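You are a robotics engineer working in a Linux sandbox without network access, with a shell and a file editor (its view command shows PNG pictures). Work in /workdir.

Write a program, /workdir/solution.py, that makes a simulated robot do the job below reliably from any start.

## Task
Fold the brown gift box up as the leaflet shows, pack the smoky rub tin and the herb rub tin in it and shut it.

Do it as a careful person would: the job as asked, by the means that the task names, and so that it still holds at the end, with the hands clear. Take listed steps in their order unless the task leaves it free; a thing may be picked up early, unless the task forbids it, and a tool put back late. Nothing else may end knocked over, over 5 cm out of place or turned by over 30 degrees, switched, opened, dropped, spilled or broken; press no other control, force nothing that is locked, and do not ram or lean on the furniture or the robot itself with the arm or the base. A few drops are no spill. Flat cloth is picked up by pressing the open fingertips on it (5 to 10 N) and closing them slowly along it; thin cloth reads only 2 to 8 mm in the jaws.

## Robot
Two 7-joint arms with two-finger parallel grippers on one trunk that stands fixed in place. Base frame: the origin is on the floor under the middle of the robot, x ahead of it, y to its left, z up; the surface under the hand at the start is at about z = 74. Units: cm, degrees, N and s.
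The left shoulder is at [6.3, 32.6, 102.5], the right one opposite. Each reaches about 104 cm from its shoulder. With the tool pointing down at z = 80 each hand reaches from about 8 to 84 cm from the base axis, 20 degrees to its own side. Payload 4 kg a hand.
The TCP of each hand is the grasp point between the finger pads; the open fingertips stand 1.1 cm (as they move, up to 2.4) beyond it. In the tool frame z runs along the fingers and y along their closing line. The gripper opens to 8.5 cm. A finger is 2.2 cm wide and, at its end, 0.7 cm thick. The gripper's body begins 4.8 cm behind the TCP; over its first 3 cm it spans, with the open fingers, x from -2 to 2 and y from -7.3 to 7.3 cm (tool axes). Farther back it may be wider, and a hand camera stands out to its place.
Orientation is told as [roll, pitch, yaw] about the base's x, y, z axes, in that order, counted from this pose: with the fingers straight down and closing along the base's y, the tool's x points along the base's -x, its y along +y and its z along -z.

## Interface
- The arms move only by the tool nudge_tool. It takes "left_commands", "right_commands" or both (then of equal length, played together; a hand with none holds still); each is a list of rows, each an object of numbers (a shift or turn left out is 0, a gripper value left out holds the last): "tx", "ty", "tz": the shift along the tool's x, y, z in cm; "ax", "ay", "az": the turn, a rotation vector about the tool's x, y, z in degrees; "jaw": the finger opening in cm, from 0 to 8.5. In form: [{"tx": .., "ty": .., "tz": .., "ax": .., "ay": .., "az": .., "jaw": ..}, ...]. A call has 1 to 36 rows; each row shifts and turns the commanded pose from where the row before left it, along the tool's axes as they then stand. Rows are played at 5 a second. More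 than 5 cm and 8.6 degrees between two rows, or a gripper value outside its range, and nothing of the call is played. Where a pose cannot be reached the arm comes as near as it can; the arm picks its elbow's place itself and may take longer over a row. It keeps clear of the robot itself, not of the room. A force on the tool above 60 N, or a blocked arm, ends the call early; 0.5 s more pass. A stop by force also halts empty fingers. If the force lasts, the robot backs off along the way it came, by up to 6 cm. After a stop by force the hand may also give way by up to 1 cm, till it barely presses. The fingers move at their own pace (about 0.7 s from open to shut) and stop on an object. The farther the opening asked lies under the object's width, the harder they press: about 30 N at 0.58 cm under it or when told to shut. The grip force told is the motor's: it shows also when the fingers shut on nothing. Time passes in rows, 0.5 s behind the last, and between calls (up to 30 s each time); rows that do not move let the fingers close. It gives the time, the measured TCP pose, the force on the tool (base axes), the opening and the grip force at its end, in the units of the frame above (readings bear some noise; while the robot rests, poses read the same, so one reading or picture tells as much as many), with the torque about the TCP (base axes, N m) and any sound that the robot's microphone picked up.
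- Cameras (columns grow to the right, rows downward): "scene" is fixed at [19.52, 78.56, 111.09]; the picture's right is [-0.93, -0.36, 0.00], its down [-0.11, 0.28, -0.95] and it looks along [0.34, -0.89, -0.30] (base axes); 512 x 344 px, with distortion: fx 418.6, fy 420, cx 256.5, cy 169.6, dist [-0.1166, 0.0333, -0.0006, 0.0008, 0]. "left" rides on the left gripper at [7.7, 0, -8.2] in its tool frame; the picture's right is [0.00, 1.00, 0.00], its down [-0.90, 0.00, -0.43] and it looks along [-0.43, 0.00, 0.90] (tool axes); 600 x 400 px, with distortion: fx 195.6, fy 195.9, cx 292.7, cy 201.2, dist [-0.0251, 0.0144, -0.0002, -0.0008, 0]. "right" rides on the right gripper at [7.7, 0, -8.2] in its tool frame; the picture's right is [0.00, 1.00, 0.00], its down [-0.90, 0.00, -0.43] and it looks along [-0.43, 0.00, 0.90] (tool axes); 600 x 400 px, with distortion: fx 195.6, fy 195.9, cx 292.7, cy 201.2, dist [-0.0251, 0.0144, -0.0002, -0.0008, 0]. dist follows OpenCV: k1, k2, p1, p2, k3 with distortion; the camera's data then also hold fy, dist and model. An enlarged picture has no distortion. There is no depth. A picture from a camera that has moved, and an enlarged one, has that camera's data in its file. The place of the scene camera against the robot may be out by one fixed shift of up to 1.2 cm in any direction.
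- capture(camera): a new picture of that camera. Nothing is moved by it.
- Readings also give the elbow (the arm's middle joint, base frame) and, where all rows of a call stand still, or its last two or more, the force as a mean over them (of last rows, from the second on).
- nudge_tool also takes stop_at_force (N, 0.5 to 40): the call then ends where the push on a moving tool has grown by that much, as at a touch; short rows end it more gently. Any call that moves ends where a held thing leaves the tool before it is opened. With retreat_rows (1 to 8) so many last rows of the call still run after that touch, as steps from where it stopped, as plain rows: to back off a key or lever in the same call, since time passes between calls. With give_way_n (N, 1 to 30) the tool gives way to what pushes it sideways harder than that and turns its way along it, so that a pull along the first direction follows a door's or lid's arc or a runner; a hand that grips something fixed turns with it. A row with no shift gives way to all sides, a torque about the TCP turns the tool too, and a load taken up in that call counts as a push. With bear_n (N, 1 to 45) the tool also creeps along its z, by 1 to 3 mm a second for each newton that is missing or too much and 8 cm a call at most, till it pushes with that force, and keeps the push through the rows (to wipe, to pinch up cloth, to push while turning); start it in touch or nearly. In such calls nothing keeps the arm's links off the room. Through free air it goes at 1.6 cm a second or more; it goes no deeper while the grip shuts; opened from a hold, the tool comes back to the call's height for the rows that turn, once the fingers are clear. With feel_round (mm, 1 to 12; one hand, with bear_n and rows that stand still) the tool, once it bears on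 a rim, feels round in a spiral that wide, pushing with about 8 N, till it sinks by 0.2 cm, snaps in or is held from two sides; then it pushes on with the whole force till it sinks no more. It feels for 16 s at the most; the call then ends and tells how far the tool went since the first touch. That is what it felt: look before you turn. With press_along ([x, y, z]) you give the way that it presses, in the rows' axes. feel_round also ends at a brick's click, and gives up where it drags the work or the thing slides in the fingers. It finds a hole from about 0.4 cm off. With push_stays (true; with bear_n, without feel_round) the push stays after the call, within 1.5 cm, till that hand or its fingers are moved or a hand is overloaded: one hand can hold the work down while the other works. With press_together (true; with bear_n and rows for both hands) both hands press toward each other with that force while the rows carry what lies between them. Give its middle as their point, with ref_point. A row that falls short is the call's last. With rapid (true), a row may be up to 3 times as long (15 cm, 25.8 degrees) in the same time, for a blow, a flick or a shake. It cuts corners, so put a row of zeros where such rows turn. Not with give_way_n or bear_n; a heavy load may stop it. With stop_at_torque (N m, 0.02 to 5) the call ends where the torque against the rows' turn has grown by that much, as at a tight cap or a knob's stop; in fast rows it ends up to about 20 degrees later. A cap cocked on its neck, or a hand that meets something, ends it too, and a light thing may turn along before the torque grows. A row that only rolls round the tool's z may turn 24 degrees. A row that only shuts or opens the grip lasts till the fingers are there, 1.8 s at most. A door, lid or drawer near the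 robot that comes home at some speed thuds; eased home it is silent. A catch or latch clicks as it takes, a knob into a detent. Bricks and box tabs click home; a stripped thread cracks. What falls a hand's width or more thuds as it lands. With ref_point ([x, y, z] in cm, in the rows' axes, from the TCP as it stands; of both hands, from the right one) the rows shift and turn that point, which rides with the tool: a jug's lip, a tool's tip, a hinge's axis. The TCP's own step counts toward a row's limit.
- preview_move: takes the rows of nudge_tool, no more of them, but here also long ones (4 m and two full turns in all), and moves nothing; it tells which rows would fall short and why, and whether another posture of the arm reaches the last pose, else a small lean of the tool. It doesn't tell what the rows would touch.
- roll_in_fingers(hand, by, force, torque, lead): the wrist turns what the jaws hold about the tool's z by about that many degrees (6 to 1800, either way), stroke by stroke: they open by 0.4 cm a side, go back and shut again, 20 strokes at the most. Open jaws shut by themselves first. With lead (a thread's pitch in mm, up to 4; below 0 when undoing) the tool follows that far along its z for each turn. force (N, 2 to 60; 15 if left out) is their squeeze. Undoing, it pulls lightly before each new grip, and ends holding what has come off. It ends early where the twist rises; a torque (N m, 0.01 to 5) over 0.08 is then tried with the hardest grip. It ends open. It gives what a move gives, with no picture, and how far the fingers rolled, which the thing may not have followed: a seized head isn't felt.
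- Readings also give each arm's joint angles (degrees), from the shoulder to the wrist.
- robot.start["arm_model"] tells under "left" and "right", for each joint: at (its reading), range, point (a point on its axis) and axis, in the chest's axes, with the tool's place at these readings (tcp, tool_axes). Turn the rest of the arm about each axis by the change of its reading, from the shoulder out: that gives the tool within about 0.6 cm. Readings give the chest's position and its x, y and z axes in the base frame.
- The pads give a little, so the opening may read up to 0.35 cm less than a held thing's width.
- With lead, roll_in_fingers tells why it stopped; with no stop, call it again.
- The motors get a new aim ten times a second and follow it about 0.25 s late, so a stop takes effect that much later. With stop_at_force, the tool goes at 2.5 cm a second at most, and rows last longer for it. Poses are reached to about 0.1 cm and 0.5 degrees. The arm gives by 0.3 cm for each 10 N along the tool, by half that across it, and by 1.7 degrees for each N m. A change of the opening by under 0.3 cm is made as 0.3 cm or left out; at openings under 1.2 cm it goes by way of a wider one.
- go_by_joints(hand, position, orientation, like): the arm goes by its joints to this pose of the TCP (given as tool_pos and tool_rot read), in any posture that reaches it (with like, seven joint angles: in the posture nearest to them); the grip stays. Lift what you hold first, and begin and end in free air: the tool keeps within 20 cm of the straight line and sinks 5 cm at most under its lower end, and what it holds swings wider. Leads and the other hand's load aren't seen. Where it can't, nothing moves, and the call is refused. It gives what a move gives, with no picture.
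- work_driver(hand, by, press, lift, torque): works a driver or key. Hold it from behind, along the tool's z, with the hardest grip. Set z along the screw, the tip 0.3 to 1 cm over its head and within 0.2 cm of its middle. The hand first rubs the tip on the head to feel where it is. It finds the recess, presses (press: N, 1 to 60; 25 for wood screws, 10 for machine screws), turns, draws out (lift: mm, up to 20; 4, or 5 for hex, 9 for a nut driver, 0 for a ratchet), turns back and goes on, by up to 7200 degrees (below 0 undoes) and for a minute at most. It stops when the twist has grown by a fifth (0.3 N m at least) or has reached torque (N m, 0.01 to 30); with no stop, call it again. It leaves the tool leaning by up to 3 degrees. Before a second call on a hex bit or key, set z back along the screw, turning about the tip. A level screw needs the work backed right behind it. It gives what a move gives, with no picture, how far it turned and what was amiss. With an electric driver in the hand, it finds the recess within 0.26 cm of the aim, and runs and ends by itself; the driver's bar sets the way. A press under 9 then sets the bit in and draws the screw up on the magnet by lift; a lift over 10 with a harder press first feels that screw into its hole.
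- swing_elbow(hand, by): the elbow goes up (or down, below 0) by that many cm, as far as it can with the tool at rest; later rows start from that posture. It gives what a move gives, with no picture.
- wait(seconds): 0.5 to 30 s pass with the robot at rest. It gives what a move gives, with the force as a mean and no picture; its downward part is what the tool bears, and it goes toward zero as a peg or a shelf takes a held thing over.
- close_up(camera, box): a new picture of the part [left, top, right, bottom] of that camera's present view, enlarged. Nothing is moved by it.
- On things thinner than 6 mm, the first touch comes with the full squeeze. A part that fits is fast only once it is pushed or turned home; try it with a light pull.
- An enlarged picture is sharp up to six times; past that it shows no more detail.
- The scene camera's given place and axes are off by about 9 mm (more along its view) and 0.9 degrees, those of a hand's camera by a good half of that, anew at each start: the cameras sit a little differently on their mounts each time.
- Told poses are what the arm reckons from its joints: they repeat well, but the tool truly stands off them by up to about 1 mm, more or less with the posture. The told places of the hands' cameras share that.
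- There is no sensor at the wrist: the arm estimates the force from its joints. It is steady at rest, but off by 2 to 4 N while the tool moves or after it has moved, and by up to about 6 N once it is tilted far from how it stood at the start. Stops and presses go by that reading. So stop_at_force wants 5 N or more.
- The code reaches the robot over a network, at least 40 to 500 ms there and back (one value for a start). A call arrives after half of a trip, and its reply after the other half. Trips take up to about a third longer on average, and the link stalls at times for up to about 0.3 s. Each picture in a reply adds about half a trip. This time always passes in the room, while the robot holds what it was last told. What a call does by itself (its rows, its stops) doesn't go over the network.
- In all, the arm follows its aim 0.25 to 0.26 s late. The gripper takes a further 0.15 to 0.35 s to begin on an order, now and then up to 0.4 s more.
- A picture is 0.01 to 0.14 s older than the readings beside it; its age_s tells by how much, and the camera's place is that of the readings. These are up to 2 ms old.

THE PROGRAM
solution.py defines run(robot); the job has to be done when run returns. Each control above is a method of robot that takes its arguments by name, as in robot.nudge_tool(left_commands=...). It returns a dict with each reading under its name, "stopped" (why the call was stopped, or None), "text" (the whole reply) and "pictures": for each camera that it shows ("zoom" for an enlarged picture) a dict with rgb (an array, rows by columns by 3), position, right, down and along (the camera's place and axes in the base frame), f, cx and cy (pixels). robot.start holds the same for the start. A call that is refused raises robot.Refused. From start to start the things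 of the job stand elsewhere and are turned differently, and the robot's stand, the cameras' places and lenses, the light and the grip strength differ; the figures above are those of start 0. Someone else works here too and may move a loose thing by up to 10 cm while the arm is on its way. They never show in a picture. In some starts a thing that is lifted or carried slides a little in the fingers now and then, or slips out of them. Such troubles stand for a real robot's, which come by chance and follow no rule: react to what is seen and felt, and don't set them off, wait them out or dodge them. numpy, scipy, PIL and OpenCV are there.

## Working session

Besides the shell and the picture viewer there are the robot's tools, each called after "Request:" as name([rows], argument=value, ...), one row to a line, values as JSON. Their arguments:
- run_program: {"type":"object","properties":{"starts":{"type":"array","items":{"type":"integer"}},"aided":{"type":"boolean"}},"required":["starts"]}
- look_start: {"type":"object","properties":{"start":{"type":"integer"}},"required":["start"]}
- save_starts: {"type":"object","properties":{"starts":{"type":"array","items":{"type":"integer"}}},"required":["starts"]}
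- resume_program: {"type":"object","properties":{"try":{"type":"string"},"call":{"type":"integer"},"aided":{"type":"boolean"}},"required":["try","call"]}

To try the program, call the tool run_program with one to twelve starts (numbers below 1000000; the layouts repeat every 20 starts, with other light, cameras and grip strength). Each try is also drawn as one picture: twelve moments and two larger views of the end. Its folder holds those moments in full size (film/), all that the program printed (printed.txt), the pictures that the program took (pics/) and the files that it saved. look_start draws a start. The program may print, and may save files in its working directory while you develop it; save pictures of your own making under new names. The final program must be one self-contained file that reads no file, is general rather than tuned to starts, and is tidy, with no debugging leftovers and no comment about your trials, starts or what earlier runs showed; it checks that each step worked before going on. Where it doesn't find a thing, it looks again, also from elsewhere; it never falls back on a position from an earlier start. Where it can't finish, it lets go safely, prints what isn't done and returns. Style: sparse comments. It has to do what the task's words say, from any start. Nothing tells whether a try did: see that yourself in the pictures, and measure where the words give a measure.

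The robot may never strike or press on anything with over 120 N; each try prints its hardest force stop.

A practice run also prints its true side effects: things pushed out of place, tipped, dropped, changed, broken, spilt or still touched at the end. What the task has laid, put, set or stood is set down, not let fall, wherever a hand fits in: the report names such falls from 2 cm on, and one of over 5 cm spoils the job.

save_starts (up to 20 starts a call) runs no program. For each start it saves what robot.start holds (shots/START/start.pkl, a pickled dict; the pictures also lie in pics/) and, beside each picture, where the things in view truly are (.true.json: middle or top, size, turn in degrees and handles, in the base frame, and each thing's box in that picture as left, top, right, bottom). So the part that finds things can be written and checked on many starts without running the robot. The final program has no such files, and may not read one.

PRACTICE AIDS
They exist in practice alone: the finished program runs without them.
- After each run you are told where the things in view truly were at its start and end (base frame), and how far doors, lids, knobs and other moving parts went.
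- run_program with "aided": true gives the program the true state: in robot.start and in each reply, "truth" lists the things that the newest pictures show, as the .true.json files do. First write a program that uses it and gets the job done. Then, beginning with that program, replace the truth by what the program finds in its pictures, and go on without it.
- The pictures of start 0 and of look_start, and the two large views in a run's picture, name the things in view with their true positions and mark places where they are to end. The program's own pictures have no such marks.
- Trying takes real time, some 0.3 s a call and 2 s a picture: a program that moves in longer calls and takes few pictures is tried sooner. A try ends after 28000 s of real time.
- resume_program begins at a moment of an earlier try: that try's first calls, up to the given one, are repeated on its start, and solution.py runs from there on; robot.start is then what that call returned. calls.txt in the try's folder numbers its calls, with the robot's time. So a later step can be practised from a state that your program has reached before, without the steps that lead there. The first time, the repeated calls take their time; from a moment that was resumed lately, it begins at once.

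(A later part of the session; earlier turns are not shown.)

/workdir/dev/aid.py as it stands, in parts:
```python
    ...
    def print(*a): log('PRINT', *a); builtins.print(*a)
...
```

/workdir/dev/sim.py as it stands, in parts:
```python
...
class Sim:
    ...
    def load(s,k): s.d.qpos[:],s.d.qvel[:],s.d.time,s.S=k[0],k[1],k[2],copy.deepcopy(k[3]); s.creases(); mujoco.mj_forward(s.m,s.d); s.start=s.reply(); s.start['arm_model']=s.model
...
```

```bash
cd /workdir; cat runs/038_start132/log.txt | cut -c1-170
```

```text
   swing left True [  23   30   46   84  -22   76 -155] [-32  40 -85  85  40  90 -71] look
   swing left True [-32  37 -81  86  37  88 -69] [-33  29 -30  92 -17  67 103] look
== survey 6 32s err -0.03 0.00 0.6 
   errors [ 0.48  0.1   0.48  0.02 -0.02  0.57] [ 0.22  0.15 -0.42 -0.17 -0.97 -0.26]
   plan right -1 -30 1 [ 44  -4 348] [ 48  -2 270] [ 46 -21 315] right
taketin1 50s box(49.8,5.0,-0.1) -15 t0 L:F-1,2,0 w8.03 R:F2,-1,0 w8.51 
taketin2 53s  L:w5.07 
settin1 58s  
settin2 60s  L:w8.03 
settin3 62s  
== look q0.66 0cpu 69s err -0.03 0.01 0.6 
   tin smoky 2 [-0.3  0.5] [62.1 34.9 75.2]
   tin smoky 2 [-0.3  0.6] [62.1 34.9 75.2]
taketin1 78s  R:w8.03 
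taketin2 80s  R:w5.07 
settin1 85s  
settin2 86s  R:w8.03 
settin3 88s  
== look q0.66 0cpu 94s err -0.03 0.01 0.6 
   tin smoky 2 None [62.1 34.9 75.2]
   tin smoky 2 None [62.1 34.9 75.2]
   swing right True [-13  27 -32  92 -18  57  84] [ 27  52 -75  52  51 102 -98] look
   swing left True [-31  28 -30  92 -18  68 102] [-65  36 -93  96  36  87 -51] look
   swing left True [-66  33 -90  96  33  85 -48] [-27  14 -23  98   6  69  93] stand_aside
   swing right True [ 28  51 -70  52  47 100 -96] [-13  14 -24  98   6  69  78] stand_aside
   swing left True [-27  14 -23  98   6  70  93] [-33  61 -83 109  61  42 -84] lift_front
liftfronwall1 154s  L:F-6,12,30 w0.00 e1.6 R:w4.00 
liftfronwall2 156s  L:e1.6 R:F-6,-21,10 w4.29 e1.4 
liftfronwall3 160s FW=8 L:e1.6 R:F0,1,4 w4.03 
liftfronwall4 164s FW=58 L:e1.6 R:F0,-8,3 
liftfronwall5 166s FW=79 L:e1.6 
liftfronwall6 168s FW=84 L:e1.6 R:F2,-1,6 w0.30 
liftfronwall7 170s  L:F1,4,-3 
   swing left True [-43  59 -83 113  54  40 -74] [-28  14 -23  97   6  71  93] stand_aside
carr1 186s FW=69 box(44.1,-3.9,0.0) -12 t0 
over1 192s  
drophand1 194s FW=66 R:F0,-2,1 w3.00 
drophand2 196s  
== look q0.65 0cpu 202s err -0.03 -0.02 -0.3 
takehand1 215s  R:w4.00 
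takehand2 217s FW=76 R:w0.30 
clamflatlid1 222s FW=37 box(44.1,-4.2,5.6) -11 t8 L:w8.03 
clamflatlid2 225s  
clamflatlid3 226s TF=2 L=10 FW=30 BW=4 box(44.0,-4.1,4.9) -11 t2 L:w0.33 
clamflatlid4 228s TF=-0 L=26 FW=87 BW=14 box(44.1,-4.3,0.5) -11 t7 R:F-1,-9,1 
foldbackwall1 233s L=17 FW=80 BW=72 box(44.1,-4.1,0.0) -10 t0 R:F0,-3,0 [[-2.71, 6.99, 13.83, 0]] 
foldbackwall2 236s TF=-2 L=-31 FW=60 BW=129 L:F1,1,8 e0.7 [[-2.65, 0.54, 12.76, 8]] 
foldbackwall3 238s TF=-5 L=-42 BW=144 LBE=-12 RBE=-12 L:F-5,2,25 e1.7 [[-2.62, -0.96, 11.65, 25]] 
beardown1 239s L=-47 BW=148 LBE=-23 RBE=-23 L:e2.0 [[-2.62, -1.11, 11.31, 29]] 
beardown2 240s L=-51 BW=152 LBE=-34 RBE=-34 L:F-6,-1,32 e2.2 [[-2.61, -1.22, 11.01, 32]] 
beardown3 241s L=-56 BW=156 LBE=-48 RBE=-48 L:e2.2 [[-2.61, -1.37, 10.67, 32]] 
beardown4 242s TF=-3 L=-64 BW=163 LBE=-74 RBE=-74 L:e2.0 [[-2.59, -1.34, 10.08, 30]] 
beardown5 243s LBE=-79 RBE=-79 L:e2.4 [[-2.6, -1.37, 9.97, 34]] 
beardown6 244s BW=164 L:F-9,0,43 e2.6 [[-2.59, -1.45, 9.88, 43]] 
beardown7 245s  L:F-8,1,37 e2.3 [[-2.59, -1.38, 9.95, 37]] 
beardown8 246s  L:e2.3 [[-2.59, -1.39, 9.92, 39]] 
beardown9 247s  L:e2.3 [[-2.6, -1.38, 9.92, 39]] 
beardown10 248s  L:e2.2 [[-2.59, -1.36, 9.94, 33]] 
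beardown11 249s  L:e2.4 [[-2.59, -1.4, 9.87, 35]] 
beardown12 250s  L:e2.6 [[-2.67, -1.5, 9.83, 37]] 
foldbackwall1 256s TF=1 L=-22 FW=75 BW=92 LBE=-45 RBE=-45 L:F-1,1,0 [[-2.6, 8.03, 13.44, 0]] 
foldbackwall2 257s L=-29 L:w3.00 [[-2.94, 8.07, 13.25, 0]] 
foldbackwall3 259s  [[-2.92, 11.15, 21.81, -2]] 
drophand1 261s FW=66 R:w3.00 
drophand2 262s  
== look q0.53 2cpu 271s err 0.03 -0.05 0.1 
   tin smoky 2 None [62.1 34.9 75.2]
   tin herb 2 None [ 59.  -26.9  75.2]
takehand1 285s  R:w4.00 
takehand2 287s L=-31 FW=76 R:w0.30 
carr1 293s FW=70 BW=89 box(47.9,-2.0,-0.1) -90 t0 R:F0,-3,7 
drophand1 295s FW=66 R:F-1,-1,0 w3.00 
drophand2 297s  
   swing right True [ 66  12  19 105  12  51  36] [-25  27 -31  92 -18  63  95] look
== look q0.54 0cpu 306s err 0.10 0.02 0.3 
takehand1 319s  R:w4.00 
takehand2 321s FW=76 R:w0.30 
preshand1 322s FW=90 R:F0,-3,14 
preshand2 325s FW=123 BW=82 
foldear1 329s LBE=-42 L:w0.00 
foldear2 333s LBE=55 
foldear3 338s LBE=76 
foldear4 340s  
preshand1 342s FW=90 
foldear1 346s  
foldear2 349s LFE=58 
foldear3 353s LFE=79 
foldear4 354s  
drophand1 357s FW=69 R:F1,-1,1 w3.00 
drophand2 359s  
== look q0.37 4cpu 370s err 0.13 -0.01 0.3 BW=93/81 LBE=1/75 BAD
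takehand1 387s  L:w4.00 
takehand2 388s FW=75 L:w0.30 
preshand1 390s L=-33 FW=90 L:F0,0,6 
preshand2 391s  
foldear1 399s L=-31 RLW=4 BW=93 RBE=-40 box(48.2,-1.5,-0.1) -88 t0 L:F-1,9,6 R:F3,-10,2 w0.00 
foldear2 404s RLW=1 RBE=55 box(48.0,-2.1,0.0) -90 t0 L:F0,1,10 R:F4,-2,0 
foldear3 408s BW=84 RBE=76 
foldear4 409s  
preshand1 410s  
foldear1 414s  
foldear2 417s RFE=55 
foldear3 421s RFE=80 
foldear4 423s  
drophand1 425s FW=69 L:F0,2,-1 w3.00 
drophand2 427s  
   swing right True [  14   23   36  109  -54   80 -114] [-25  27 -31  92 -18  63  95] look
== look q0.60 2cpu 448s err 0.04 -0.03 0.1 
takehand1 463s  L:w4.00 
takehand2 465s FW=76 box(47.6,-1.9,0.0) -90 t0 L:w0.30 
preshand1 466s L=-33 FW=90 L:F-1,3,7 
raisside1 470s FW=80 LOW=9 box(47.7,-1.6,1.8) -90 t11 L:F2,3,-3 
raisside2 472s  
raisside3 474s FW=90 LOW=1 ROW=12 RWT=7 RIW=6 box(47.8,-2.0,0.0) -90 t0 L:F-3,5,9 
raisside4 477s RFE=90 BW=81 RBE=90 ROW=90 RWT=1 RIW=1 
raisside5 480s ROW=89 RWT=3 
rollinnewall1 484s ROW=90 RWT=73 RIW=17 R:F2,-4,7 w4.81 
rollinnewall2 487s RWT=85 RIW=64 R:w3.29 
lockinnewall1 489s BW=83 RWT=88 RIW=69 R:F-1,-3,2 w2.74 
lockinnewall2 492s RWT=69 RIW=111 box(48.1,-2.2,0.6) -90 t3 L:e0.6 R:F1,-6,-14 w0.96 
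lockinnewall3 494s RWT=75 RIW=105 box(48.1,-1.8,-0.1) -90 t0 L:F2,5,7 R:F-5,-10,22 e1.1 
  TEXT ['heard: click']
  KEY heard click
lockinnewall4 495s BW=86 RWT=82 RIW=99 R:e1.4 click
lockinnewall5 497s BW=88 box(48.0,-2.1,0.0) -90 t0 R:F1,0,0 w2.96 click
lockinnewall6 499s  click
drophand1 501s box(47.7,-1.9,-0.1) -90 t0 L:F-1,4,-4 w3.00 click
drophand2 502s  
   swing right True [  -9   26  -65  100 -141  -64  112] [-25  27 -31  93 -18  63  95] look
== look q0.57 6cpu 519s err 0.05 -0.01 -0.2 RWT=92/81 RIW=89/98 BAD
takehand1 538s  R:w4.03 
takehand2 541s  R:w0.30 
preshand1 542s  R:F2,-1,5 
raisside1 546s box(47.6,-2.1,1.8) -90 t11 L:w0.00 
raisside2 548s  
raisside3 549s LOW=12 LWT=6 LIW=6 box(47.7,-1.9,0.0) -90 t0 R:F-1,-4,12 
raisside4 552s LFE=90 LBE=90 LOW=90 LWT=10 LIW=1 
raisside5 556s LOW=86 
rollinnewall1 559s LOW=90 LWT=84 LIW=10 L:w4.81 
rollinnewall2 563s LWT=99 LIW=50 L:w3.29 
lockinnewall1 564s LIW=58 L:w2.74 
lockinnewall2 567s LWT=72 LIW=108 box(48.0,-1.7,0.5) -90 t3 L:F-2,2,-13 w1.00 e0.7 R:e0.9 
lockinnewall3 569s LWT=78 LIW=102 box(48.0,-2.0,-0.1) -90 t0 L:F-4,8,16 e1.0 
  TEXT ['heard: click']
  KEY heard click
lockinnewall4 570s LWT=81 LIW=99 L:F-4,8,23 e1.3 click
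lockinnewall5 573s  L:F0,2,-2 w3.03 click
lockinnewall6 574s  click
drophand1 576s box(47.6,-1.9,-0.1) -90 t0 R:F2,-2,0 w3.00 click
drophand2 578s  
   swing left True [  -5   37  -77   96 -129  -75   99] [-20  27 -32  93 -18  61  91] look
== look q0.57 5cpu 595s err -0.00 -0.01 0.4 LIW=88/98 BAD
   tin smoky 2 None [62.1 34.9 75.2]
   tin herb 2 None [ 59.  -26.9  75.2]
taketin1 609s  L:w8.03 
taketin2 611s  L:w5.07 
settin1 621s  
settin2 622s  L:w5.77 
settin3 624s  
== look q0.59 0cpu 630s err 0.04 -0.07 0.4 
   tin herb 2 None [ 59.  -26.9  75.2]
   tin herb 2 None [ 59.  -26.9  75.2]
taketin1 640s  R:w8.03 
taketin2 642s  R:w5.07 
settin1 651s  
settin2 652s  R:w5.74 
settin3 654s  
== look q0.59 0cpu 660s err 0.04 -0.02 0.6 
takelid1 670s L=-23 box(47.2,-2.2,0.0) -89 t0 L:w3.00 
takelid2 672s L=-14 L:F-1,3,4 w0.33 
foldwing1 684s RLW=172 BW=90 box(47.3,-2.5,0.0) -90 t0 R:w0.00 
foldwing2 686s RLW=89 LIW=97 
droplid1 688s L=-25 L:F0,4,-1 w3.00 
droplid2 690s  
   swing right True [ -8  35  12  98 -60  84 -97] [-25  27 -31  93 -18  63  95] look
   swing left True [  6  44   7  67 -47  88 -88] [-20  27 -32  93 -18  61  91] look
== look q0.60 1cpu 714s err 0.00 -0.00 0.0 
takelid1 724s L=-21 R:w3.03 
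takelid2 726s L=-14 box(46.9,-2.4,-0.1) -90 t0 R:F1,-3,5 w0.33 
foldwing1 733s LLW=172 L:w0.00 
foldwing2 736s LLW=88 
droplid1 737s L=-25 R:w3.00 
droplid2 739s  
   swing right True [  0  44   3  66 -43  90 -86] [-26  27 -31  93 -19  63  96] look
== look q0.61 1cpu 755s err 0.05 -0.04 0.5 
takelid1 767s L=-21 R:F2,-2,-1 
takelid2 769s L=-13 R:w0.33 
carrbylid1 775s box(45.8,-20.9,0.0) -45 t0 R:q6=108 
droplidupwa1 778s L=-25 R:w3.03 q6=113 
== look q0.57 0cpu 786s err 0.06 0.10 0.6 
taketuck1 796s L=-21 R:w2.52 
taketuck2 798s L=-17 R:w0.30 
bendtuck1 803s TF=113 L=-28 R:F3,-2,5 
bendtuck2 809s TF=27 L=58 box(46.1,-20.7,-0.1) -43 t0 
bendtuck3 812s TF=51 L=24 R:F1,-3,-1 w3.00 
bendtuck4 814s  
== look q0.56 1cpu 821s err 0.06 0.10 0.5 
   swing left True [ -3  30 -40  90  -9  50  64] [ -20   75  -68  125 -179   29  -26] tuck_in
tuckin1 837s  
tuckin2 845s TF=90 L=50 box(46.4,-20.5,-0.1) -43 t0 R:w4.51 
tuckin3 846s TF=113 L=56 
tuckin4 848s L=63 R:F0,-1,4 q4=135 
tuckin5 850s TF=88 L=91 box(45.8,-21.1,-0.1) -41 t0 R:F-2,-2,11 
tuckin6 852s  L:F1,6,-6 R:F1,-1,0 
tuckin7 854s  
   swing left True [ -29   51  -69  129 -159   20  -64] [  2  28 -31  91 -16  51  71] look
== look q0.64 1cpu 870s err 0.06 0.14 0.1 
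END TF=88 L=91 LLW=89 RLW=89 FW=89 LFE=89 RFE=89 BW=91 LBE=90 RBE=90 LOW=90 ROW=90 LWT=82 RWT=81 RIW=98 LIW=97 box(45.7,-21.1,-0.1) -41 t0
```

```bash
cd /workdir; awk '/foldbackwall1/{p=1} p' runs/038_start120/log.txt | grep -v swing | grep -v "  tin" | head -95 | cut -c1-150
```

```text
foldbackwall1 285s FW=82 L=14 BW=74 box(44.2,3.9,0.1) -169 t2 [[2.76, 6.72, 13.72, 3]] 
foldbackwall2 288s FW=60 TF=-2 L=-27 BW=126 box(44.2,3.9,-0.1) -169 t0 R:F2,-3,7 [[2.77, 0.68, 12.48, 7]] 
foldbackwall3 290s RBE=-10 TF=-5 L=-41 LBE=-10 BW=143 R:F-3,-4,24 e1.4 [[2.76, -0.85, 11.3, 24]] 
beardown1 292s RBE=-22 L=-47 LBE=-22 BW=148 R:F-2,-5,29 e1.5 [[2.77, -1.04, 10.88, 29]] 
beardown2 293s RBE=-34 L=-51 LBE=-34 BW=151 R:e1.8 [[2.74, -1.2, 10.6, 33]] 
beardown3 295s RBE=-50 L=-57 LBE=-50 BW=156 R:e1.8 [[2.76, -1.13, 10.25, 32]] 
beardown4 296s RBE=-76 TF=-2 L=-65 LBE=-76 BW=163 R:e1.5 [[2.77, -1.14, 9.63, 26]] 
foldbackwall1 302s FW=75 RBE=-38 TF=0 L=-22 LBE=-38 BW=91 L:F-2,0,7 R:F3,1,0 [[2.66, 7.88, 13.17, 0]] 
foldbackwall2 304s L=-25 R:w3.00 [[2.87, 7.93, 13.12, 1]] 
foldbackwall3 306s  [[2.8, 11.09, 21.69, -1]] 
drophand1 308s FW=65 BW=88 L:w3.00 
drophand2 310s  L:F-1,0,1 
== look q0.51 2cpu 320s err 0.03 0.01 0.5 
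takehand1 336s  L:w4.01 
takehand2 338s FW=76 BW=86 L:w0.29 
carr1 344s FW=70 BW=84 box(48.1,-2.0,0.0) -90 t0 
drophand1 346s FW=65 L:w3.00 
drophand2 348s  
== look q0.49 0cpu 354s err 0.01 0.06 0.3 
takehand1 370s  R:w4.01 
takehand2 372s FW=76 L=-27 R:w0.29 
preshand1 374s FW=90 R:F-2,0,12 
preshand2 377s FW=123 BW=82 box(48.4,-2.0,-0.1) -90 t0 
foldear1 382s  L:w0.00 
foldear2 386s LBE=56 
foldear3 392s LBE=75 BW=80 
foldear4 393s  
preshand1 395s FW=90 
foldear1 400s  
foldear2 404s LFE=56 
foldear3 408s LFE=80 
foldear4 410s  
drophand1 413s FW=69 box(48.0,-2.0,-0.1) -89 t0 R:F2,0,1 w3.00 
drophand2 415s  
== look q0.49 1cpu 427s err -0.01 0.14 -0.3 
takehand1 444s  L:w4.05 
takehand2 446s FW=76 L:w0.29 
preshand1 448s FW=90 L:F0,-3,9 
preshand2 449s box(48.3,-2.0,0.0) -89 t0 
foldear1 459s BW=92 R:w0.00 
foldear2 463s RBE=54 BW=89 
foldear3 468s RBE=75 BW=78 
foldear4 470s  L:F2,2,12 
preshand1 471s  L:F2,-3,12 
foldear1 476s  
foldear2 479s RFE=54 
foldear3 484s RFE=79 
foldear4 486s  
drophand1 488s FW=69 L:F-2,2,0 w3.00 
drophand2 490s  
== look q0.59 2cpu 514s err 0.01 0.11 0.2 
takehand1 530s  L:w4.01 
takehand2 533s FW=76 box(48.1,-1.7,0.0) -89 t0 L:w0.29 
preshand1 535s FW=90 L:F-3,2,11 
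raisside1 540s FW=80 LOW=8 box(48.1,-1.4,1.6) -89 t10 L:F0,2,2 
raisside2 542s  
raisside3 544s FW=90 LOW=1 ROW=12 RWT=7 RIW=6 box(48.1,-1.9,0.0) -89 t0 L:F-3,0,15 
raisside4 548s RBE=90 RFE=90 ROW=90 RWT=1 RIW=1 
raisside5 552s ROW=87 RWT=3 
rollinnewall1 556s RBE=95 ROW=90 RWT=65 RIW=28 box(48.4,-1.8,-0.1) -89 t0 R:w4.71 
rollinnewall2 559s RBE=90 RWT=69 RIW=82 R:w3.19 
lockinnewall1 561s ROW=89 RWT=67 RIW=91 R:w2.72 
lockinnewall2 564s RWT=62 RIW=118 box(48.5,-2.1,0.5) -89 t3 R:F1,-1,-15 w1.01 
lockinnewall3 566s BW=80 box(48.5,-1.8,-0.1) -88 t0 R:F-4,-5,20 e1.1 
lockinnewall4 568s  R:F-8,-8,34 e1.8 
lockinnewall5 570s RWT=66 RIW=114 R:e1.8 
lockinnewall6 573s RWT=60 RIW=106 R:F1,1,0 w3.04 
lockinnewall7 575s RBE=79 RFE=86 ROW=51 RWT=37 RIW=68 
drophand1 577s FW=70 RFE=79 L:F0,1,2 w3.00 
drophand2 579s box(48.5,-1.6,-0.1) -90 t0 
== look q0.58 6cpu 599s err 0.05 -0.01 -0.1 
takehand1 620s  L:w4.01 
takehand2 622s FW=76 L:w0.29 
preshand1 624s FW=90 RBE=77 RFE=86 ROW=49 L:F-2,0,9 
catcside1 633s RBE=88 BW=78 RFE=89 ROW=86 R:w5.60 
rollinnewall1 635s  R:w4.81 
rollinnewall2 639s ROW=88 RWT=53 RIW=100 R:w3.04 
lockinnewall1 640s RIW=105 R:w2.72 
lockinnewall2 644s ROW=90 RWT=57 RIW=121 box(48.6,-2.0,0.6) -90 t3 L:F0,1,15 e1.0 R:F1,-2,-15 w1.01 
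lockinnewall3 646s RWT=60 box(48.6,-1.6,-0.1) -90 t0 L:F2,-1,7 R:F-4,-5,24 e1.1 
lockinnewall4 648s RIW=119 R:F-8,-5,33 e1.7 
lockinnewall5 649s RWT=62 R:e1.9 
lockinnewall6 652s BW=80 RWT=58 RIW=109 R:F1,0,-1 w3.04 
lockinnewall7 654s RBE=79 RFE=86 ROW=51 RWT=37 RIW=71 
drophand1 656s FW=71 RFE=79 L:F0,1,0 w3.00 
drophand2 658s FW=69 box(48.6,-1.4,-0.1) -92 t0 
== look q0.58 5cpu 681s err 0.01 0.04 0.1 RFE=71/79 BAD
takehand1 701s  L:w4.01 
takehand2 703s FW=76 L:w0.29 
preshand1 705s FW=90 RBE=77 L=-29 RFE=86 ROW=49 L:F-2,-2,9 
catcside1 714s RBE=89 BW=78 RFE=89 ROW=88 box(48.9,-1.5,0.0) -92 t0 R:w5.47 
rollinnewall1 716s  R:w4.81 
rollinnewall2 719s RWT=51 RIW=101 R:w3.12 
lockinnewall1 721s RWT=53 RIW=105 R:w2.72 
lockinnewall2 724s ROW=90 RWT=56 RIW=122 box(49.0,-1.7,0.6) -92 t3 L:e0.9 R:F0,-3,-16 w1.01 
```

```bash
cd /workdir; for s in 121 123 135 137 139 149 125 134; do echo "--- $s"; grep -E "beardown|foldbackwall3" runs/038_start$s/log.txt | head -16 | sed -E 's/ L:[^[]*| R:[^[]*/ /' | cut -c1-90 | awk 'NR<=14' | sed -n '1p;3p;5p;7p;9p;11p;13p;14p'; done
```

```text
--- 121
foldbackwall3 180s RBE=-10 L=-39 BW=142 TF=-7 LBE=-10 [[2.73, -1.24, 11.57, 26]] 
beardown2 183s RBE=-30 L=-48 BW=150 LBE=-30 [[2.67, -1.28, 10.59, 29]] 
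beardown4 186s RBE=-63 L=-61 BW=160 TF=-3 LBE=-63 [[2.67, -1.21, 9.57, 29]] 
--- 123
foldbackwall3 238s LBE=-8 L=-39 BW=142 RBE=-8 [[-2.75, -1.14, 11.46, 22]] 
beardown2 240s LBE=-28 L=-48 BW=150 RBE=-28 [[-2.74, -1.41, 10.76, 30]] 
beardown4 243s LBE=-56 L=-58 TF=-3 BW=158 RBE=-56 [[-2.67, -1.27, 9.78, 28]] 
--- 135
foldbackwall3 194s BW=141 LBE=-7 RBE=-7 L=-38 TF=-7 [[3.1, -1.15, 11.57, 21]] 
beardown2 197s BW=148 LBE=-26 RBE=-26 L=-46 [[3.11, -1.36, 10.95, 26]] 
beardown4 200s BW=155 LBE=-48 RBE=-48 L=-55 [[3.01, -1.23, 9.99, 26]] 
foldbackwall3 210s L=-25 [[3.23, 10.97, 21.75, -2]] 
--- 137
foldbackwall3 271s LBE=-10 RBE=-10 L=-39 BW=142 TF=-7 [[-2.99, -1.21, 11.58, 27]] 
beardown2 273s LBE=-29 RBE=-29 L=-48 BW=150 [[-2.96, -1.42, 10.89, 33]] 
beardown4 276s LBE=-51 RBE=-51 L=-56 BW=156 TF=-4 [[-2.89, -1.16, 10.04, 29]] 
foldbackwall3 285s L=-24 [[-3.04, 11.24, 21.77, 2]] 
--- 139
foldbackwall3 223s LBE=-11 BW=143 RBE=-11 L=-40 TF=-7 [[2.61, -1.24, 11.47, 28]] 
beardown2 226s LBE=-33 BW=151 RBE=-33 L=-49 [[2.58, -1.45, 10.77, 32]] 
beardown4 228s LBE=-72 BW=162 RBE=-72 L=-64 TF=-3 [[2.57, -1.19, 9.7, 27]] 
--- 149
foldbackwall3 180s TF=-6 L=-40 BW=143 LBE=-10 RBE=-10 [[3.08, -1.05, 11.37, 29]] 
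beardown2 183s L=-49 BW=151 LBE=-34 RBE=-34 [[3.16, -1.39, 10.67, 34]] 
beardown4 186s TF=-3 L=-64 BW=163 LBE=-76 RBE=-76 [[3.14, -1.23, 9.75, 28]] 
--- 125
foldbackwall3 157s RBE=-11 LBE=-11 L=-41 TF=-6 BW=143 [[-2.81, -1.1, 11.72, 28]] 
beardown2 160s RBE=-34 LBE=-34 L=-50 BW=151 [[-2.81, -1.28, 11.11, 32]] 
beardown4 162s RBE=-74 LBE=-74 L=-64 BW=163 [[-2.9, -1.31, 10.16, 30]] 
beardown6 165s  [[-2.91, -1.3, 10.03, 38]] 
beardown8 167s BW=164 [[-2.9, -1.39, 9.94, 36]] 
foldbackwall3 177s  [[-2.73, 11.22, 21.81, 0]] 
--- 134
foldbackwall3 217s RBE=-13 BW=144 L=-42 TF=-6 LBE=-13 [[-3.18, -1.22, 11.59, 32]] 
beardown2 219s RBE=-34 BW=151 L=-50 LBE=-34 [[-3.15, -1.34, 11.02, 34]] 
beardown4 222s RBE=-71 BW=162 L=-64 TF=-2 LBE=-71 [[-3.14, -1.24, 10.18, 30]] 
beardown6 224s  [[-3.14, -1.32, 10.0, 38]] 
beardown8 226s BW=164 [[-3.14, -1.31, 9.98, 39]] 
beardown10 228s  [[-3.13, -1.31, 9.97, 38]] 
beardown12 230s  [[-3.13, -1.28, 9.94, 37]] 
foldbackwall3 240s  [[-3.05, 11.23, 21.53, -1]] 
```

```bash
cd /workdir; cat > tmp/bw.py <<'E'
import pickle,sys,glob
def recs(p):
    out=[]
    with open(p,'rb') as f:
        while True:
            try: out.append(pickle.load(f))
            except EOFError: break
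    return out
names=sys.argv[1].split(',')
for d in sys.argv[2:]:
    last=None; s=[]
    for k,r in recs(d+'/rec.pk'):
        if k=='view' and r['t']!=last and 'back wall' in r['truth'] and r['truth']['back wall']['now']>30:
            last=r['t']; s.append(f"{r['t']:.0f}:"+'/'.join(f"{r['truth'][n]['now']:.1f}" for n in names))
    print(d[-3:],' '.join(s[:7]))
E
python3 tmp/bw.py "back wall,right back ear" runs/038_start1{20,21,23,25,32,34,35,37,39,49}; for s in 125 134; do echo == $s; awk '/raisside1/{p=1} p' runs/038_start$s/log.txt | grep -v swing | head -12 | cut -c1-170; grep -B9 -m1 raisside1 runs/038_start$s/log.txt | cut -c1-150; done
```

```text
120 320:87.9/-37.6 354:83.8/-37.6 427:79.8/-36.9 514:78.2/75.0 599:80.8/78.8 681:80.5/78.6 759:80.2/78.4
121 207:85.5/-34.4 239:82.1/-31.6 313:78.1/-30.8 394:77.0/75.9 472:79.4/77.6 547:79.4/77.6 618:79.2/77.5
123 264:86.0/-31.8 302:81.3/-31.6 372:77.9/-31.2 451:75.6/75.2 531:78.8/77.2 606:78.9/77.3 676:79.0/77.4
125 190:91.7/-44.1 223:88.4/-44.1 289:81.5/-43.9 371:83.8/76.4 450:86.0/76.4 523:86.9/76.4 597:87.1/76.4
132 271:92.6/-44.8 306:89.0/-44.7 370:81.2/-44.5 448:83.7/75.8 519:88.5/89.4 595:89.1/89.4 606:89.1/89.4
134 252:92.9/-44.8 284:89.4/-44.8 349:81.4/-44.6 430:83.2/79.3 511:87.1/79.3 583:86.8/79.3 654:86.7/79.3
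135 224:88.6/-36.7 261:83.3/-35.8 332:79.2/-35.5 413:78.0/76.8 486:80.8/78.7 558:80.2/78.3 629:79.9/78.2
137 297:87.3/-35.9 327:83.5/-35.9 393:79.2/-34.3 471:77.0/77.0 544:80.3/78.4 614:79.8/78.0 685:79.7/78.1
139 250:86.9/-35.9 286:82.1/-33.4 359:78.6/-32.5 439:76.8/75.4 520:79.5/77.7 592:79.3/77.6 665:79.5/77.9
149 208:87.3/-37.8 247:83.3/-37.8 321:79.7/-35.1 407:78.7/75.9 491:80.6/78.5 571:80.3/78.4 646:80.1/78.3
== 125
raisside1 394s FW=80 LOW=8 box(47.8,-1.8,1.6) -90 t10 L:F-1,0,1 
raisside2 396s  
raisside3 399s RIW=6 RWT=7 ROW=12 FW=90 LOW=1 box(47.8,-2.2,0.0) -91 t0 L:F-2,3,14 
raisside4 402s RWT=129 RBE=86 ROW=14 RFE=86 
raisside5 405s RIW=1 RWT=72 RBE=76 ROW=8 RFE=76 
rollinnewall1 409s RFE=92 R:F3,-3,7 w4.88 
rollinnewall2 412s RFE=118 R:w3.36 
lockinnewall1 414s RFE=114 
lockinnewall2 417s RFE=76 L:F-3,-1,9 R:F0,-2,-1 
lockinnewall3 419s ROW=5 RFE=59 R:F3,-3,18 e0.8 
lockinnewall4 421s  L:F3,0,9 R:F1,-5,30 e1.4 
lockinnewall5 422s ROW=1 FW=92 R:F2,-6,39 e1.9 
foldear3 344s RFE=76 
foldear4 345s  
drophand1 348s FW=69 L:F0,1,-1 w3.00 
drophand2 350s  
   swing right True [  -1   22   16  108  -50   74 -120] [-25  27 -31  92 -18  64  95] look
== look q0.60 2cpu 371s err 0.00 0.03 -0.3 
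takehand1 387s  L:w4.01 
takehand2 388s FW=76 L:w0.29 
preshand1 390s FW=90 L:F-2,2,14 
raisside1 394s FW=80 LOW=8 box(47.8,-1.8,1.6) -90 t10 L:F-1,0,1 
== 134
raisside1 454s FW=80 LOW=8 box(47.4,-1.9,1.6) -92 t10 L:F2,-3,-1 e0.8 
raisside2 456s  L:e0.8 
raisside3 458s ROW=12 RWT=7 RIW=6 FW=90 LOW=1 box(47.5,-2.3,0.0) -92 t0 L:F-4,0,16 
raisside4 461s RBE=85 RWT=130 RFE=82 
raisside5 464s RBE=79 ROW=6 BW=86 RWT=72 RIW=1 RFE=75 
rollinnewall1 468s RFE=87 R:w4.92 
rollinnewall2 472s RFE=118 R:w3.67 
lockinnewall1 473s RFE=112 R:F5,0,7 w3.29 
  STOP stopped in row 3 (right hand): the held thing left the tool; the commanded pose is now the
lockinnewall2 478s RFE=75 box(47.9,-2.5,0.0) -92 t1 L:F0,-1,0 R:F1,0,2 
lockinnewall3 480s RFE=60 R:F4,-3,18 e0.9 
lockinnewall4 481s ROW=2 FW=92 R:F4,-6,31 e1.5 
foldear3 404s RFE=75 
foldear4 405s  
drophand1 408s FW=69 box(47.8,-2.2,-0.1) -92 t0 L:F1,-1,1 w3.00 e0.6 
drophand2 409s  
   swing right True [  -1   21   17  109  -50   73 -119] [-25  28 -31  92 -18  64  95] look
== look q0.59 2cpu 430s err -0.03 -0.01 0.1 
takehand1 446s  L:w4.00 e0.8 
takehand2 448s FW=76 box(47.4,-2.2,-0.1) -92 t0 L:w0.29 e0.7 
preshand1 449s FW=90 L:F-2,-1,13 
raisside1 454s FW=80 LOW=8 box(47.4,-1.9,1.6) -92 t10 L:F2,-3,-1 e0.8 
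```

```bash
cd /workdir; cut -c1-260 runs/038_start122/log.txt | head -40; echo; cut -c1-260 runs/038_start127/log.txt | head -40; cat src/f_lid.py
```

```text
   swing right True [  33   39   72   83  -37   84 -142] [-39  37 -89  92  37  88 -70] look
   swing right True [-40  34 -85  92  34  86 -67] [-38  25 -30  97 -19  67 108] look
== survey 6 35s err 0.02 -0.12 0.2 
   errors [ 0.12  0.34  0.51 -0.28  0.03  0.22] [ 0.44 -0.27  0.06 -0.02  0.18 -0.26]
   plan left 1 30 -1 [ 44   4 192] [ 48  -2 270] [ 46 -21 315] right
   tin smoky 1 None [47.5 11.7 75.2]
PRINT Trying again: the smoky rub tin is not where it was
== look q0.70 0cpu 59s err 0.03 -0.14 0.3 
   tin herb 2 [-0.3  0.2] [ 54.9 -48.1  75.2]
   tin herb 2 [-0.3  0.2] [ 54.9 -48.1  75.2]
taketin1 70s box(44.8,-7.0,-0.1) -148 t0 L:F0,1,0 w8.04 R:F2,1,0 w8.53 
taketin2 71s  L:w5.08 
settin1 77s  
settin2 78s  L:w8.04 
settin3 80s  
== look q0.70 0cpu 86s err 0.02 -0.13 0.2 
   tin smoky 2 None [33.  15.8 75.2]
   tin smoky 2 None [33.  15.8 75.2]
   swing right False [-37  23 -31  99 -20  67 107] [ 27  52 -75  52  51 102 -98] look
  STOP stopped in row 2 (left hand): the arm was blocked (hand on the other arm); the commanded p
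PRINT Trying again: the arm was stopped: stopped in row 2 (left hand): the arm was blocked (hand on the other arm); the commanded pose is now the measured one
== look q0.69 1cpu 100s err 0.02 -0.15 0.3 
   plan left 1 30 -1 [ 44   4 192] [ 48  -2 270] [ 46 -21 315] right
   tin smoky 2 None [33.  15.8 75.2]
   tin smoky 2 [-3.8 -3.8] [33.  15.8 75.2]
   tin herb 2 [0.4 1.1] [ 54.9 -48.1  75.2]
   tin smoky 2 [-3.8 -3.8] [33.  15.8 75.2]
   tin herb 2 [0.4 1.1] [ 54.9 -48.1  75.2]
taketin1 117s  
taketin2 119s  L:w5.08 
settin1 122s  
settin2 124s  L:w8.04 
settin3 126s  
== look q0.69 0cpu 132s err 0.03 -0.15 0.2 
   tin smoky 2 None [31.6 16.1 75.2]
   tin smoky 2 None [31.6 16.1 75.2]
   swing right False [-42  24 -38  99 -16  66 103] [ 27  52 -75  52  51 102 -98] look
  STOP stopped in row 2 (left hand): the arm was blocked (hand on the other arm); the commanded p
PRINT Trying again: the arm was stopped: stopped in row 2 (left hand): the arm was blocked (hand on the other arm); the commanded pose is now the measured one
== look q0.69 1cpu 146s err 0.02 -0.15 0.3 

== survey 6 25s err -0.02 -0.02 0.2 
   errors [ 0.16 -0.71 -0.05 -0.4  -0.31  0.26] [-0.16  0.15  1.19  0.26  0.34 -0.18]
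   plan left 1 30 -1 [ 44   4 192] [ 48  -2 270] [ 46 -21 315] right
taketin1 44s box(39.3,-10.9,-0.1) -114 t0 L:F0,-1,0 w8.04 R:F1,1,-1 w8.52 
taketin2 46s  L:w5.09 
settin1 50s  
settin2 52s  L:w8.09 
settin3 54s  
== look q0.70 0cpu 62s err -0.03 -0.02 0.2 
   tin smoky 2 None [59.1 25.1 75.2]
   tin smoky 2 None [59.1 25.1 75.2]
  KEY right hand out of reach, approached as far as the arm can row 15 (row 15: the arm would meet the other arm; short by 2.1 cm and 6.0 degrees)
PRINT Trying again: the arm was stopped: row 15 (row 15: the arm would meet the other arm; short by 2.1 cm and 6.0 degrees)
  KEY left hand out of reach, approached as far as the arm can row 1 (row 1: the arm would meet the other arm; short by 0.9 cm and 3.0 degrees)
  STOP stopped in row 2 (right hand): the arm was blocked (hand on the other arm); the commanded 
  KEY left hand out of reach, approached as far as the arm can row 1 (row 1: the arm would meet the other arm; short by 1.7 cm and 5.0 degrees)
== look q0.70 1cpu 76s err -0.02 -0.03 0.2 
   plan left 1 30 -1 [ 44   4 192] [ 48  -2 270] [ 46 -21 315] right
   tin smoky 2 None [59.1 25.1 75.2]
   tin smoky 2 None [59.1 25.1 75.2]
   swing right False [-47  21 -39 102 -16  69 105] [ 27  52 -75  52  51 102 -98] look
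  KEY right hand out of reach, approached as far as the arm can row 15 (row 15: the arm would meet the other arm; short by 2.6 cm and 7.0 degrees)
PRINT Trying again: the arm was stopped: row 15 (row 15: the arm would meet the other arm; short by 2.6 cm and 7.0 degrees)
  KEY left hand out of reach, approached as far as the arm can row 1 (row 1: the arm would meet the other arm; short by 1.0 cm and 2.0 degrees)
  KEY left hand out of reach, approached as far as the arm can row 1 (row 1: the arm would meet the other arm; short by 1.9 cm and 5.0 degrees)
  KEY left hand out of reach, approached as far as the arm can row 1 (row 1: the arm would meet the other arm; short by 2.9 cm and 7.0 degrees)
  KEY left hand out of reach, approached as far as the arm can row 1 (row 1: the arm would meet the other arm; short by 2.9 cm and 7.0 degrees)
== look q0.69 1cpu 95s err -0.04 -0.02 0.2 
   plan left 1 30 -1 [ 44   4 192] [ 48  -2 270] [ 46 -21 315] right
   tin smoky 2 None [59.1 25.1 75.2]
   tin smoky 2 None [59.1 25.1 75.2]
   swing right False [-39  22 -34 101 -20  66 108] [ 27  52 -75  52  51 102 -98] look
  KEY right hand out of reach, approached as far as the arm can row 15 (row 15: the arm would meet the other arm; short by 2.6 cm and 8.0 degrees)
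PRINT Trying again: the arm was stopped: row 15 (row 15: the arm would meet the other arm; short by 2.6 cm and 8.0 degrees)
  KEY left hand out of reach, approached as far as the arm can row 1 (row 1: the arm would meet the other arm; short by 1.0 cm and 2.0 degrees)
  KEY left hand out of reach, approached as far as the arm can row 1 (row 1: the arm would meet the other arm; short by 2.0 cm and 5.0 degrees)
  KEY left hand out of reach, approached as far as the arm can row 1 (row 1: the arm would meet the other arm; short by 3.1 cm and 7.0 degrees)
  KEY left hand out of reach, approached as far as the arm can row 1 (row 1: the arm would meet the other arm; short by 3.0 cm and 7.0 degrees)
  STOP stopped (right hand): the arm was blocked (hand on the other arm); the commanded pose is n
   swing right True [ 58  28  18  71  -8  80 -56] [-44  19 -31 105 -21  68 113] look


def lid_way(angle):
    """Along the lid or its tuck, tipped forward from upright by this angle."""
    return along(90 + angle, BACK)


def lid_face(angle):
    return -inward(90 + angle, BACK)


def on_lid(x, reach, angle):
    return on_wall(x, WALL, 90, end=BACK) + lid_way(angle) * reach


def lid_corner(box, angle, jaw=0.0, step=SLOW, cant=42):
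    """Jaws on the lid's corner, between the tuck and a wing."""
    return box.pose(on_lid(4.0, LID - 1.6, angle), lid_way(angle) * cos(cant) + X * sin(cant), X, jaw, step)


def over_lid(box, angle):
    return lid_corner(box, -12, 7.0, FAST)._replace(tip=lid_corner(box, angle).backed(2.5).tip).backed(6.5)


def take_lid(arms, hand, box, angle):
    reach = over_lid(box.of(hand), angle).backed(-8, step=EASY)
    arms.go(hand, reach, lid_corner(box.of(hand), -14, 3.0).backed(0.5))
    arms.go(hand, *[lid_corner(box.of(hand), -12)] * 4)


def drop_lid(arms, hand, box, angle):
    free = lid_corner(box.of(hand), angle, 3.0, EASY)
    arms.go(hand, free.but(jaw=0.0), free, free)
    arms.go(hand, free.backed(9))


def fold_wing(arms, hand, box, lid=-12, last=172):
    box = box.of(hand)

    def finger(angle, step=EASY, gap=0.0):
        point = on_lid(WING_X + 3.3 * cos(angle), 6.0, lid) - lid_face(lid) * 3.3 * sin(angle)
        normal = X * sin(angle) + lid_face(lid) * cos(angle)
        up = lid_way(lid) * cos(58) + X * sin(58) - lid_face(lid) * np.interp(angle, [0, 160], [0, 0.25])
        return touching(box, point + normal * gap, normal, up, turn(up, 35 * box.side) @ -Y, step)

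    first = finger(-5, gap=1.2)
    arms.travel(hand, first.backed(7, step=FAST), 16)
    arms.go(hand, first, *[finger(angle, EASY if angle < 100 else SLOW) for angle in (*range(0, last - 5, 20), last)])
    arms.go(hand, *[finger(angle) for angle in range(last - 20, 70, -20)], finger(80, gap=1.0), finger(80, FAST, 1.0).backed(8))


def tuck_grip(box, lid, tuck, jaw=0.0, step=SLOW, cant=20):
    way_up = lid_way(lid + tuck)
    return box.pose(on_lid(0.5, LID, lid) + way_up * 1.3, way_up * cos(cant) + X * sin(cant), X, jaw, step)


def carry_by_lid(arms, hand, frames):
    arms.go(hand, *[lid_corner(frame.of(hand), -12).but(Z * 0.3) for frame in frames], lid_corner(frames[-1].of(hand), -12))


def drop_lid_upward(arms, hand, box):
    loose, upright = lid_corner(box.of(hand), -15, 1.8, EASY), tuck_grip(box.of(hand), -18, 0, 3.0, EASY)
    arms.go(hand, loose, loose, upright, upright.backed(6))


def over_tuck(box, lid):
    return tuck_grip(box, -15, 0, 5.0, FAST)._replace(tip=tuck_grip(box, lid, 0).tip).backed(6)


def take_tuck(arms, hand, box, lid):
    arms.go(hand, over_tuck(box.of(hand), lid).backed(-6, step=EASY), tuck_grip(box.of(hand), -15, 0, 2.5))
    arms.go(hand, *[tuck_grip(box.of(hand), -15, 0)] * 3)


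def bend_tuck(arms, hand, box, last=112):
    """The tuck is bent no farther than need be, for its spring keeps the lid shut. Then it draws the lid half down."""
    grip = lambda *args: tuck_grip(box.of(hand), *args)
    arms.go(hand, *[grip(-15 - tuck / 9, tuck).but(-Z * 0.2) for tuck in range(14, last + 1, 14)])
    arms.go(hand, *[grip(lid, np.interp(lid, [-20, 20, 58], [90, 55, 28])).but(-Z * 0.2) for lid in range(-20, 59, 13)])
    free = grip(28, 52, 3.0, EASY)
    arms.go(hand, grip(43, 40), grip(28, 52), free, free)
    arms.go(hand, free.backed(6))


def backstop(box, gap, step):
    return touching(box, (2, HALF_DEPTH + gap, 4.2), Y, (0.82, 0.42, 0.38), -Y, step)


def tucking(box, lid, tuck, step=SLOW, gap=0.0, jaw=4.5, reach=3.2):
    """The front finger is on the tuck; the rear one stands over the lid."""
    face = lid_face(lid + tuck)
    point = on_lid(2, LID, lid) + lid_way(lid + tuck) * reach + face * (CARD / 2 + gap)
    below = reach * sin(tuck) - CARD / 2 * cos(tuck) + CARD / 2 + 0.2
    tilt = max(0, lid - 90 + math.degrees(math.asin(min(1, below / jaw))))
    across = np.array([0, cos(tilt), sin(tilt)])
    return box.pose(point + across * jaw / 2, (0, -sin(tilt), cos(tilt)), -X, jaw, step)


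def tuck_in(arms, hand, box):
    box, other = box.of(OTHER[hand]), OTHER[hand]
    arms.travel(other, backstop(box, 1.8, FAST).backed(5), 14)
    arms.go(other, backstop(box, 1.8, EASY), backstop(box, 0, SLOW))
    arms.travel(hand, tucking(box, 26, 55, FAST, 2.5), 22)
    arms.go(hand, *[tucking(box, *angles) for angles in ((26, 55), (36, 65), (44, 78), (50, 92))])
    arms.go(hand, *[tucking(box, *angles) for angles in ((53, 104), (55, 116))])
    arms.go(hand, *[tucking(box, *angles, CREEP) for angles in ((61, 116), (67, 113))])
    press = lambda y, z, step=SLOW: box.pose((2, y, z), Z, -X, 4.5, step)
    arms.go(hand, press(-3.3, 7.3), press(-4.0, 6.6), press(-4.0, 5.3))
    arms.go(hand, press(-4.0, 8), press(-4.0, 14, FAST))
    arms.go(other, backstop(box, 1.5, EASY), backstop(box, 1.5, FAST).backed(10))


class Tongs(NamedTuple):
    """How a hand holds a tin. The jaws stand aslant, as they have room only across the box's corner."""
    hand: str
    tilt: float = 0.0

    def pose(self, place, height, jaw=4.3, step=FAST):
        return Pose(np.array([*place[:2], TABLE + height]), turn(Z, -SIDE[self.hand] * 48) @ DOWN @ turn(Y, self.tilt), jaw, step)


def take_tin(arms, tongs, place, jaw):
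    height = place[2] - TABLE - TIN_HEIGHT + 0.8
    arms.go(tongs.hand, tongs.pose(place, height + 3.2, jaw, EASY), tongs.pose(place, height, jaw, EASY))
    arms.go(tongs.hand, *[tongs.pose(place, height)] * 3)


def holds_tin(arms, hand):
    return 4.65 < arms.width(hand) < 5.4


def round_the_lid(box, start):
    """Places by which a tin from behind the box gets to its side."""
    x, y, _ = box.local(start)
    x = math.copysign(max(abs(x), 22), x)
    return [box.point((x, y, 0)), box.point((math.copysign(22, x), min(y, 6), 0)), box.point((math.copysign(17, x), 0, 0))] if y > 2 else []


def tin_way(tongs, places, things):
    """The legs of a tin's way: low over the bare table, and higher from where something is to be crossed."""
    legs, height = [[tongs.pose(places[0], 2.2, step=EASY)]], 2.2
    for start, end in zip(places, places[1:]):
        for place in np.linspace(start, end, 30):
            needed = things[np.linalg.norm((things - place)[:, :2], axis=1) < 9, 2].max(initial=0) - TABLE + 2.7
            if needed > height + 0.5:
                legs.append([tongs.pose(place, height, step=2.5), tongs.pose(place, needed, step=2.5)])
                height = needed
        legs.append([tongs.pose(end, height, step=2.5)])
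    return legs


def set_tin(arms, tongs, place, floor, jaw):
    arms.go(tongs.hand, tongs.pose(place, floor + 2, step=EASY), tongs.pose(place, floor + 0.75, step=CREEP))
    arms.go(tongs.hand, *[tongs.pose(place, floor + 0.75, jaw, EASY)] * 3)
    arms.go(tongs.hand, tongs.pose(place, 9, jaw, EASY))
```

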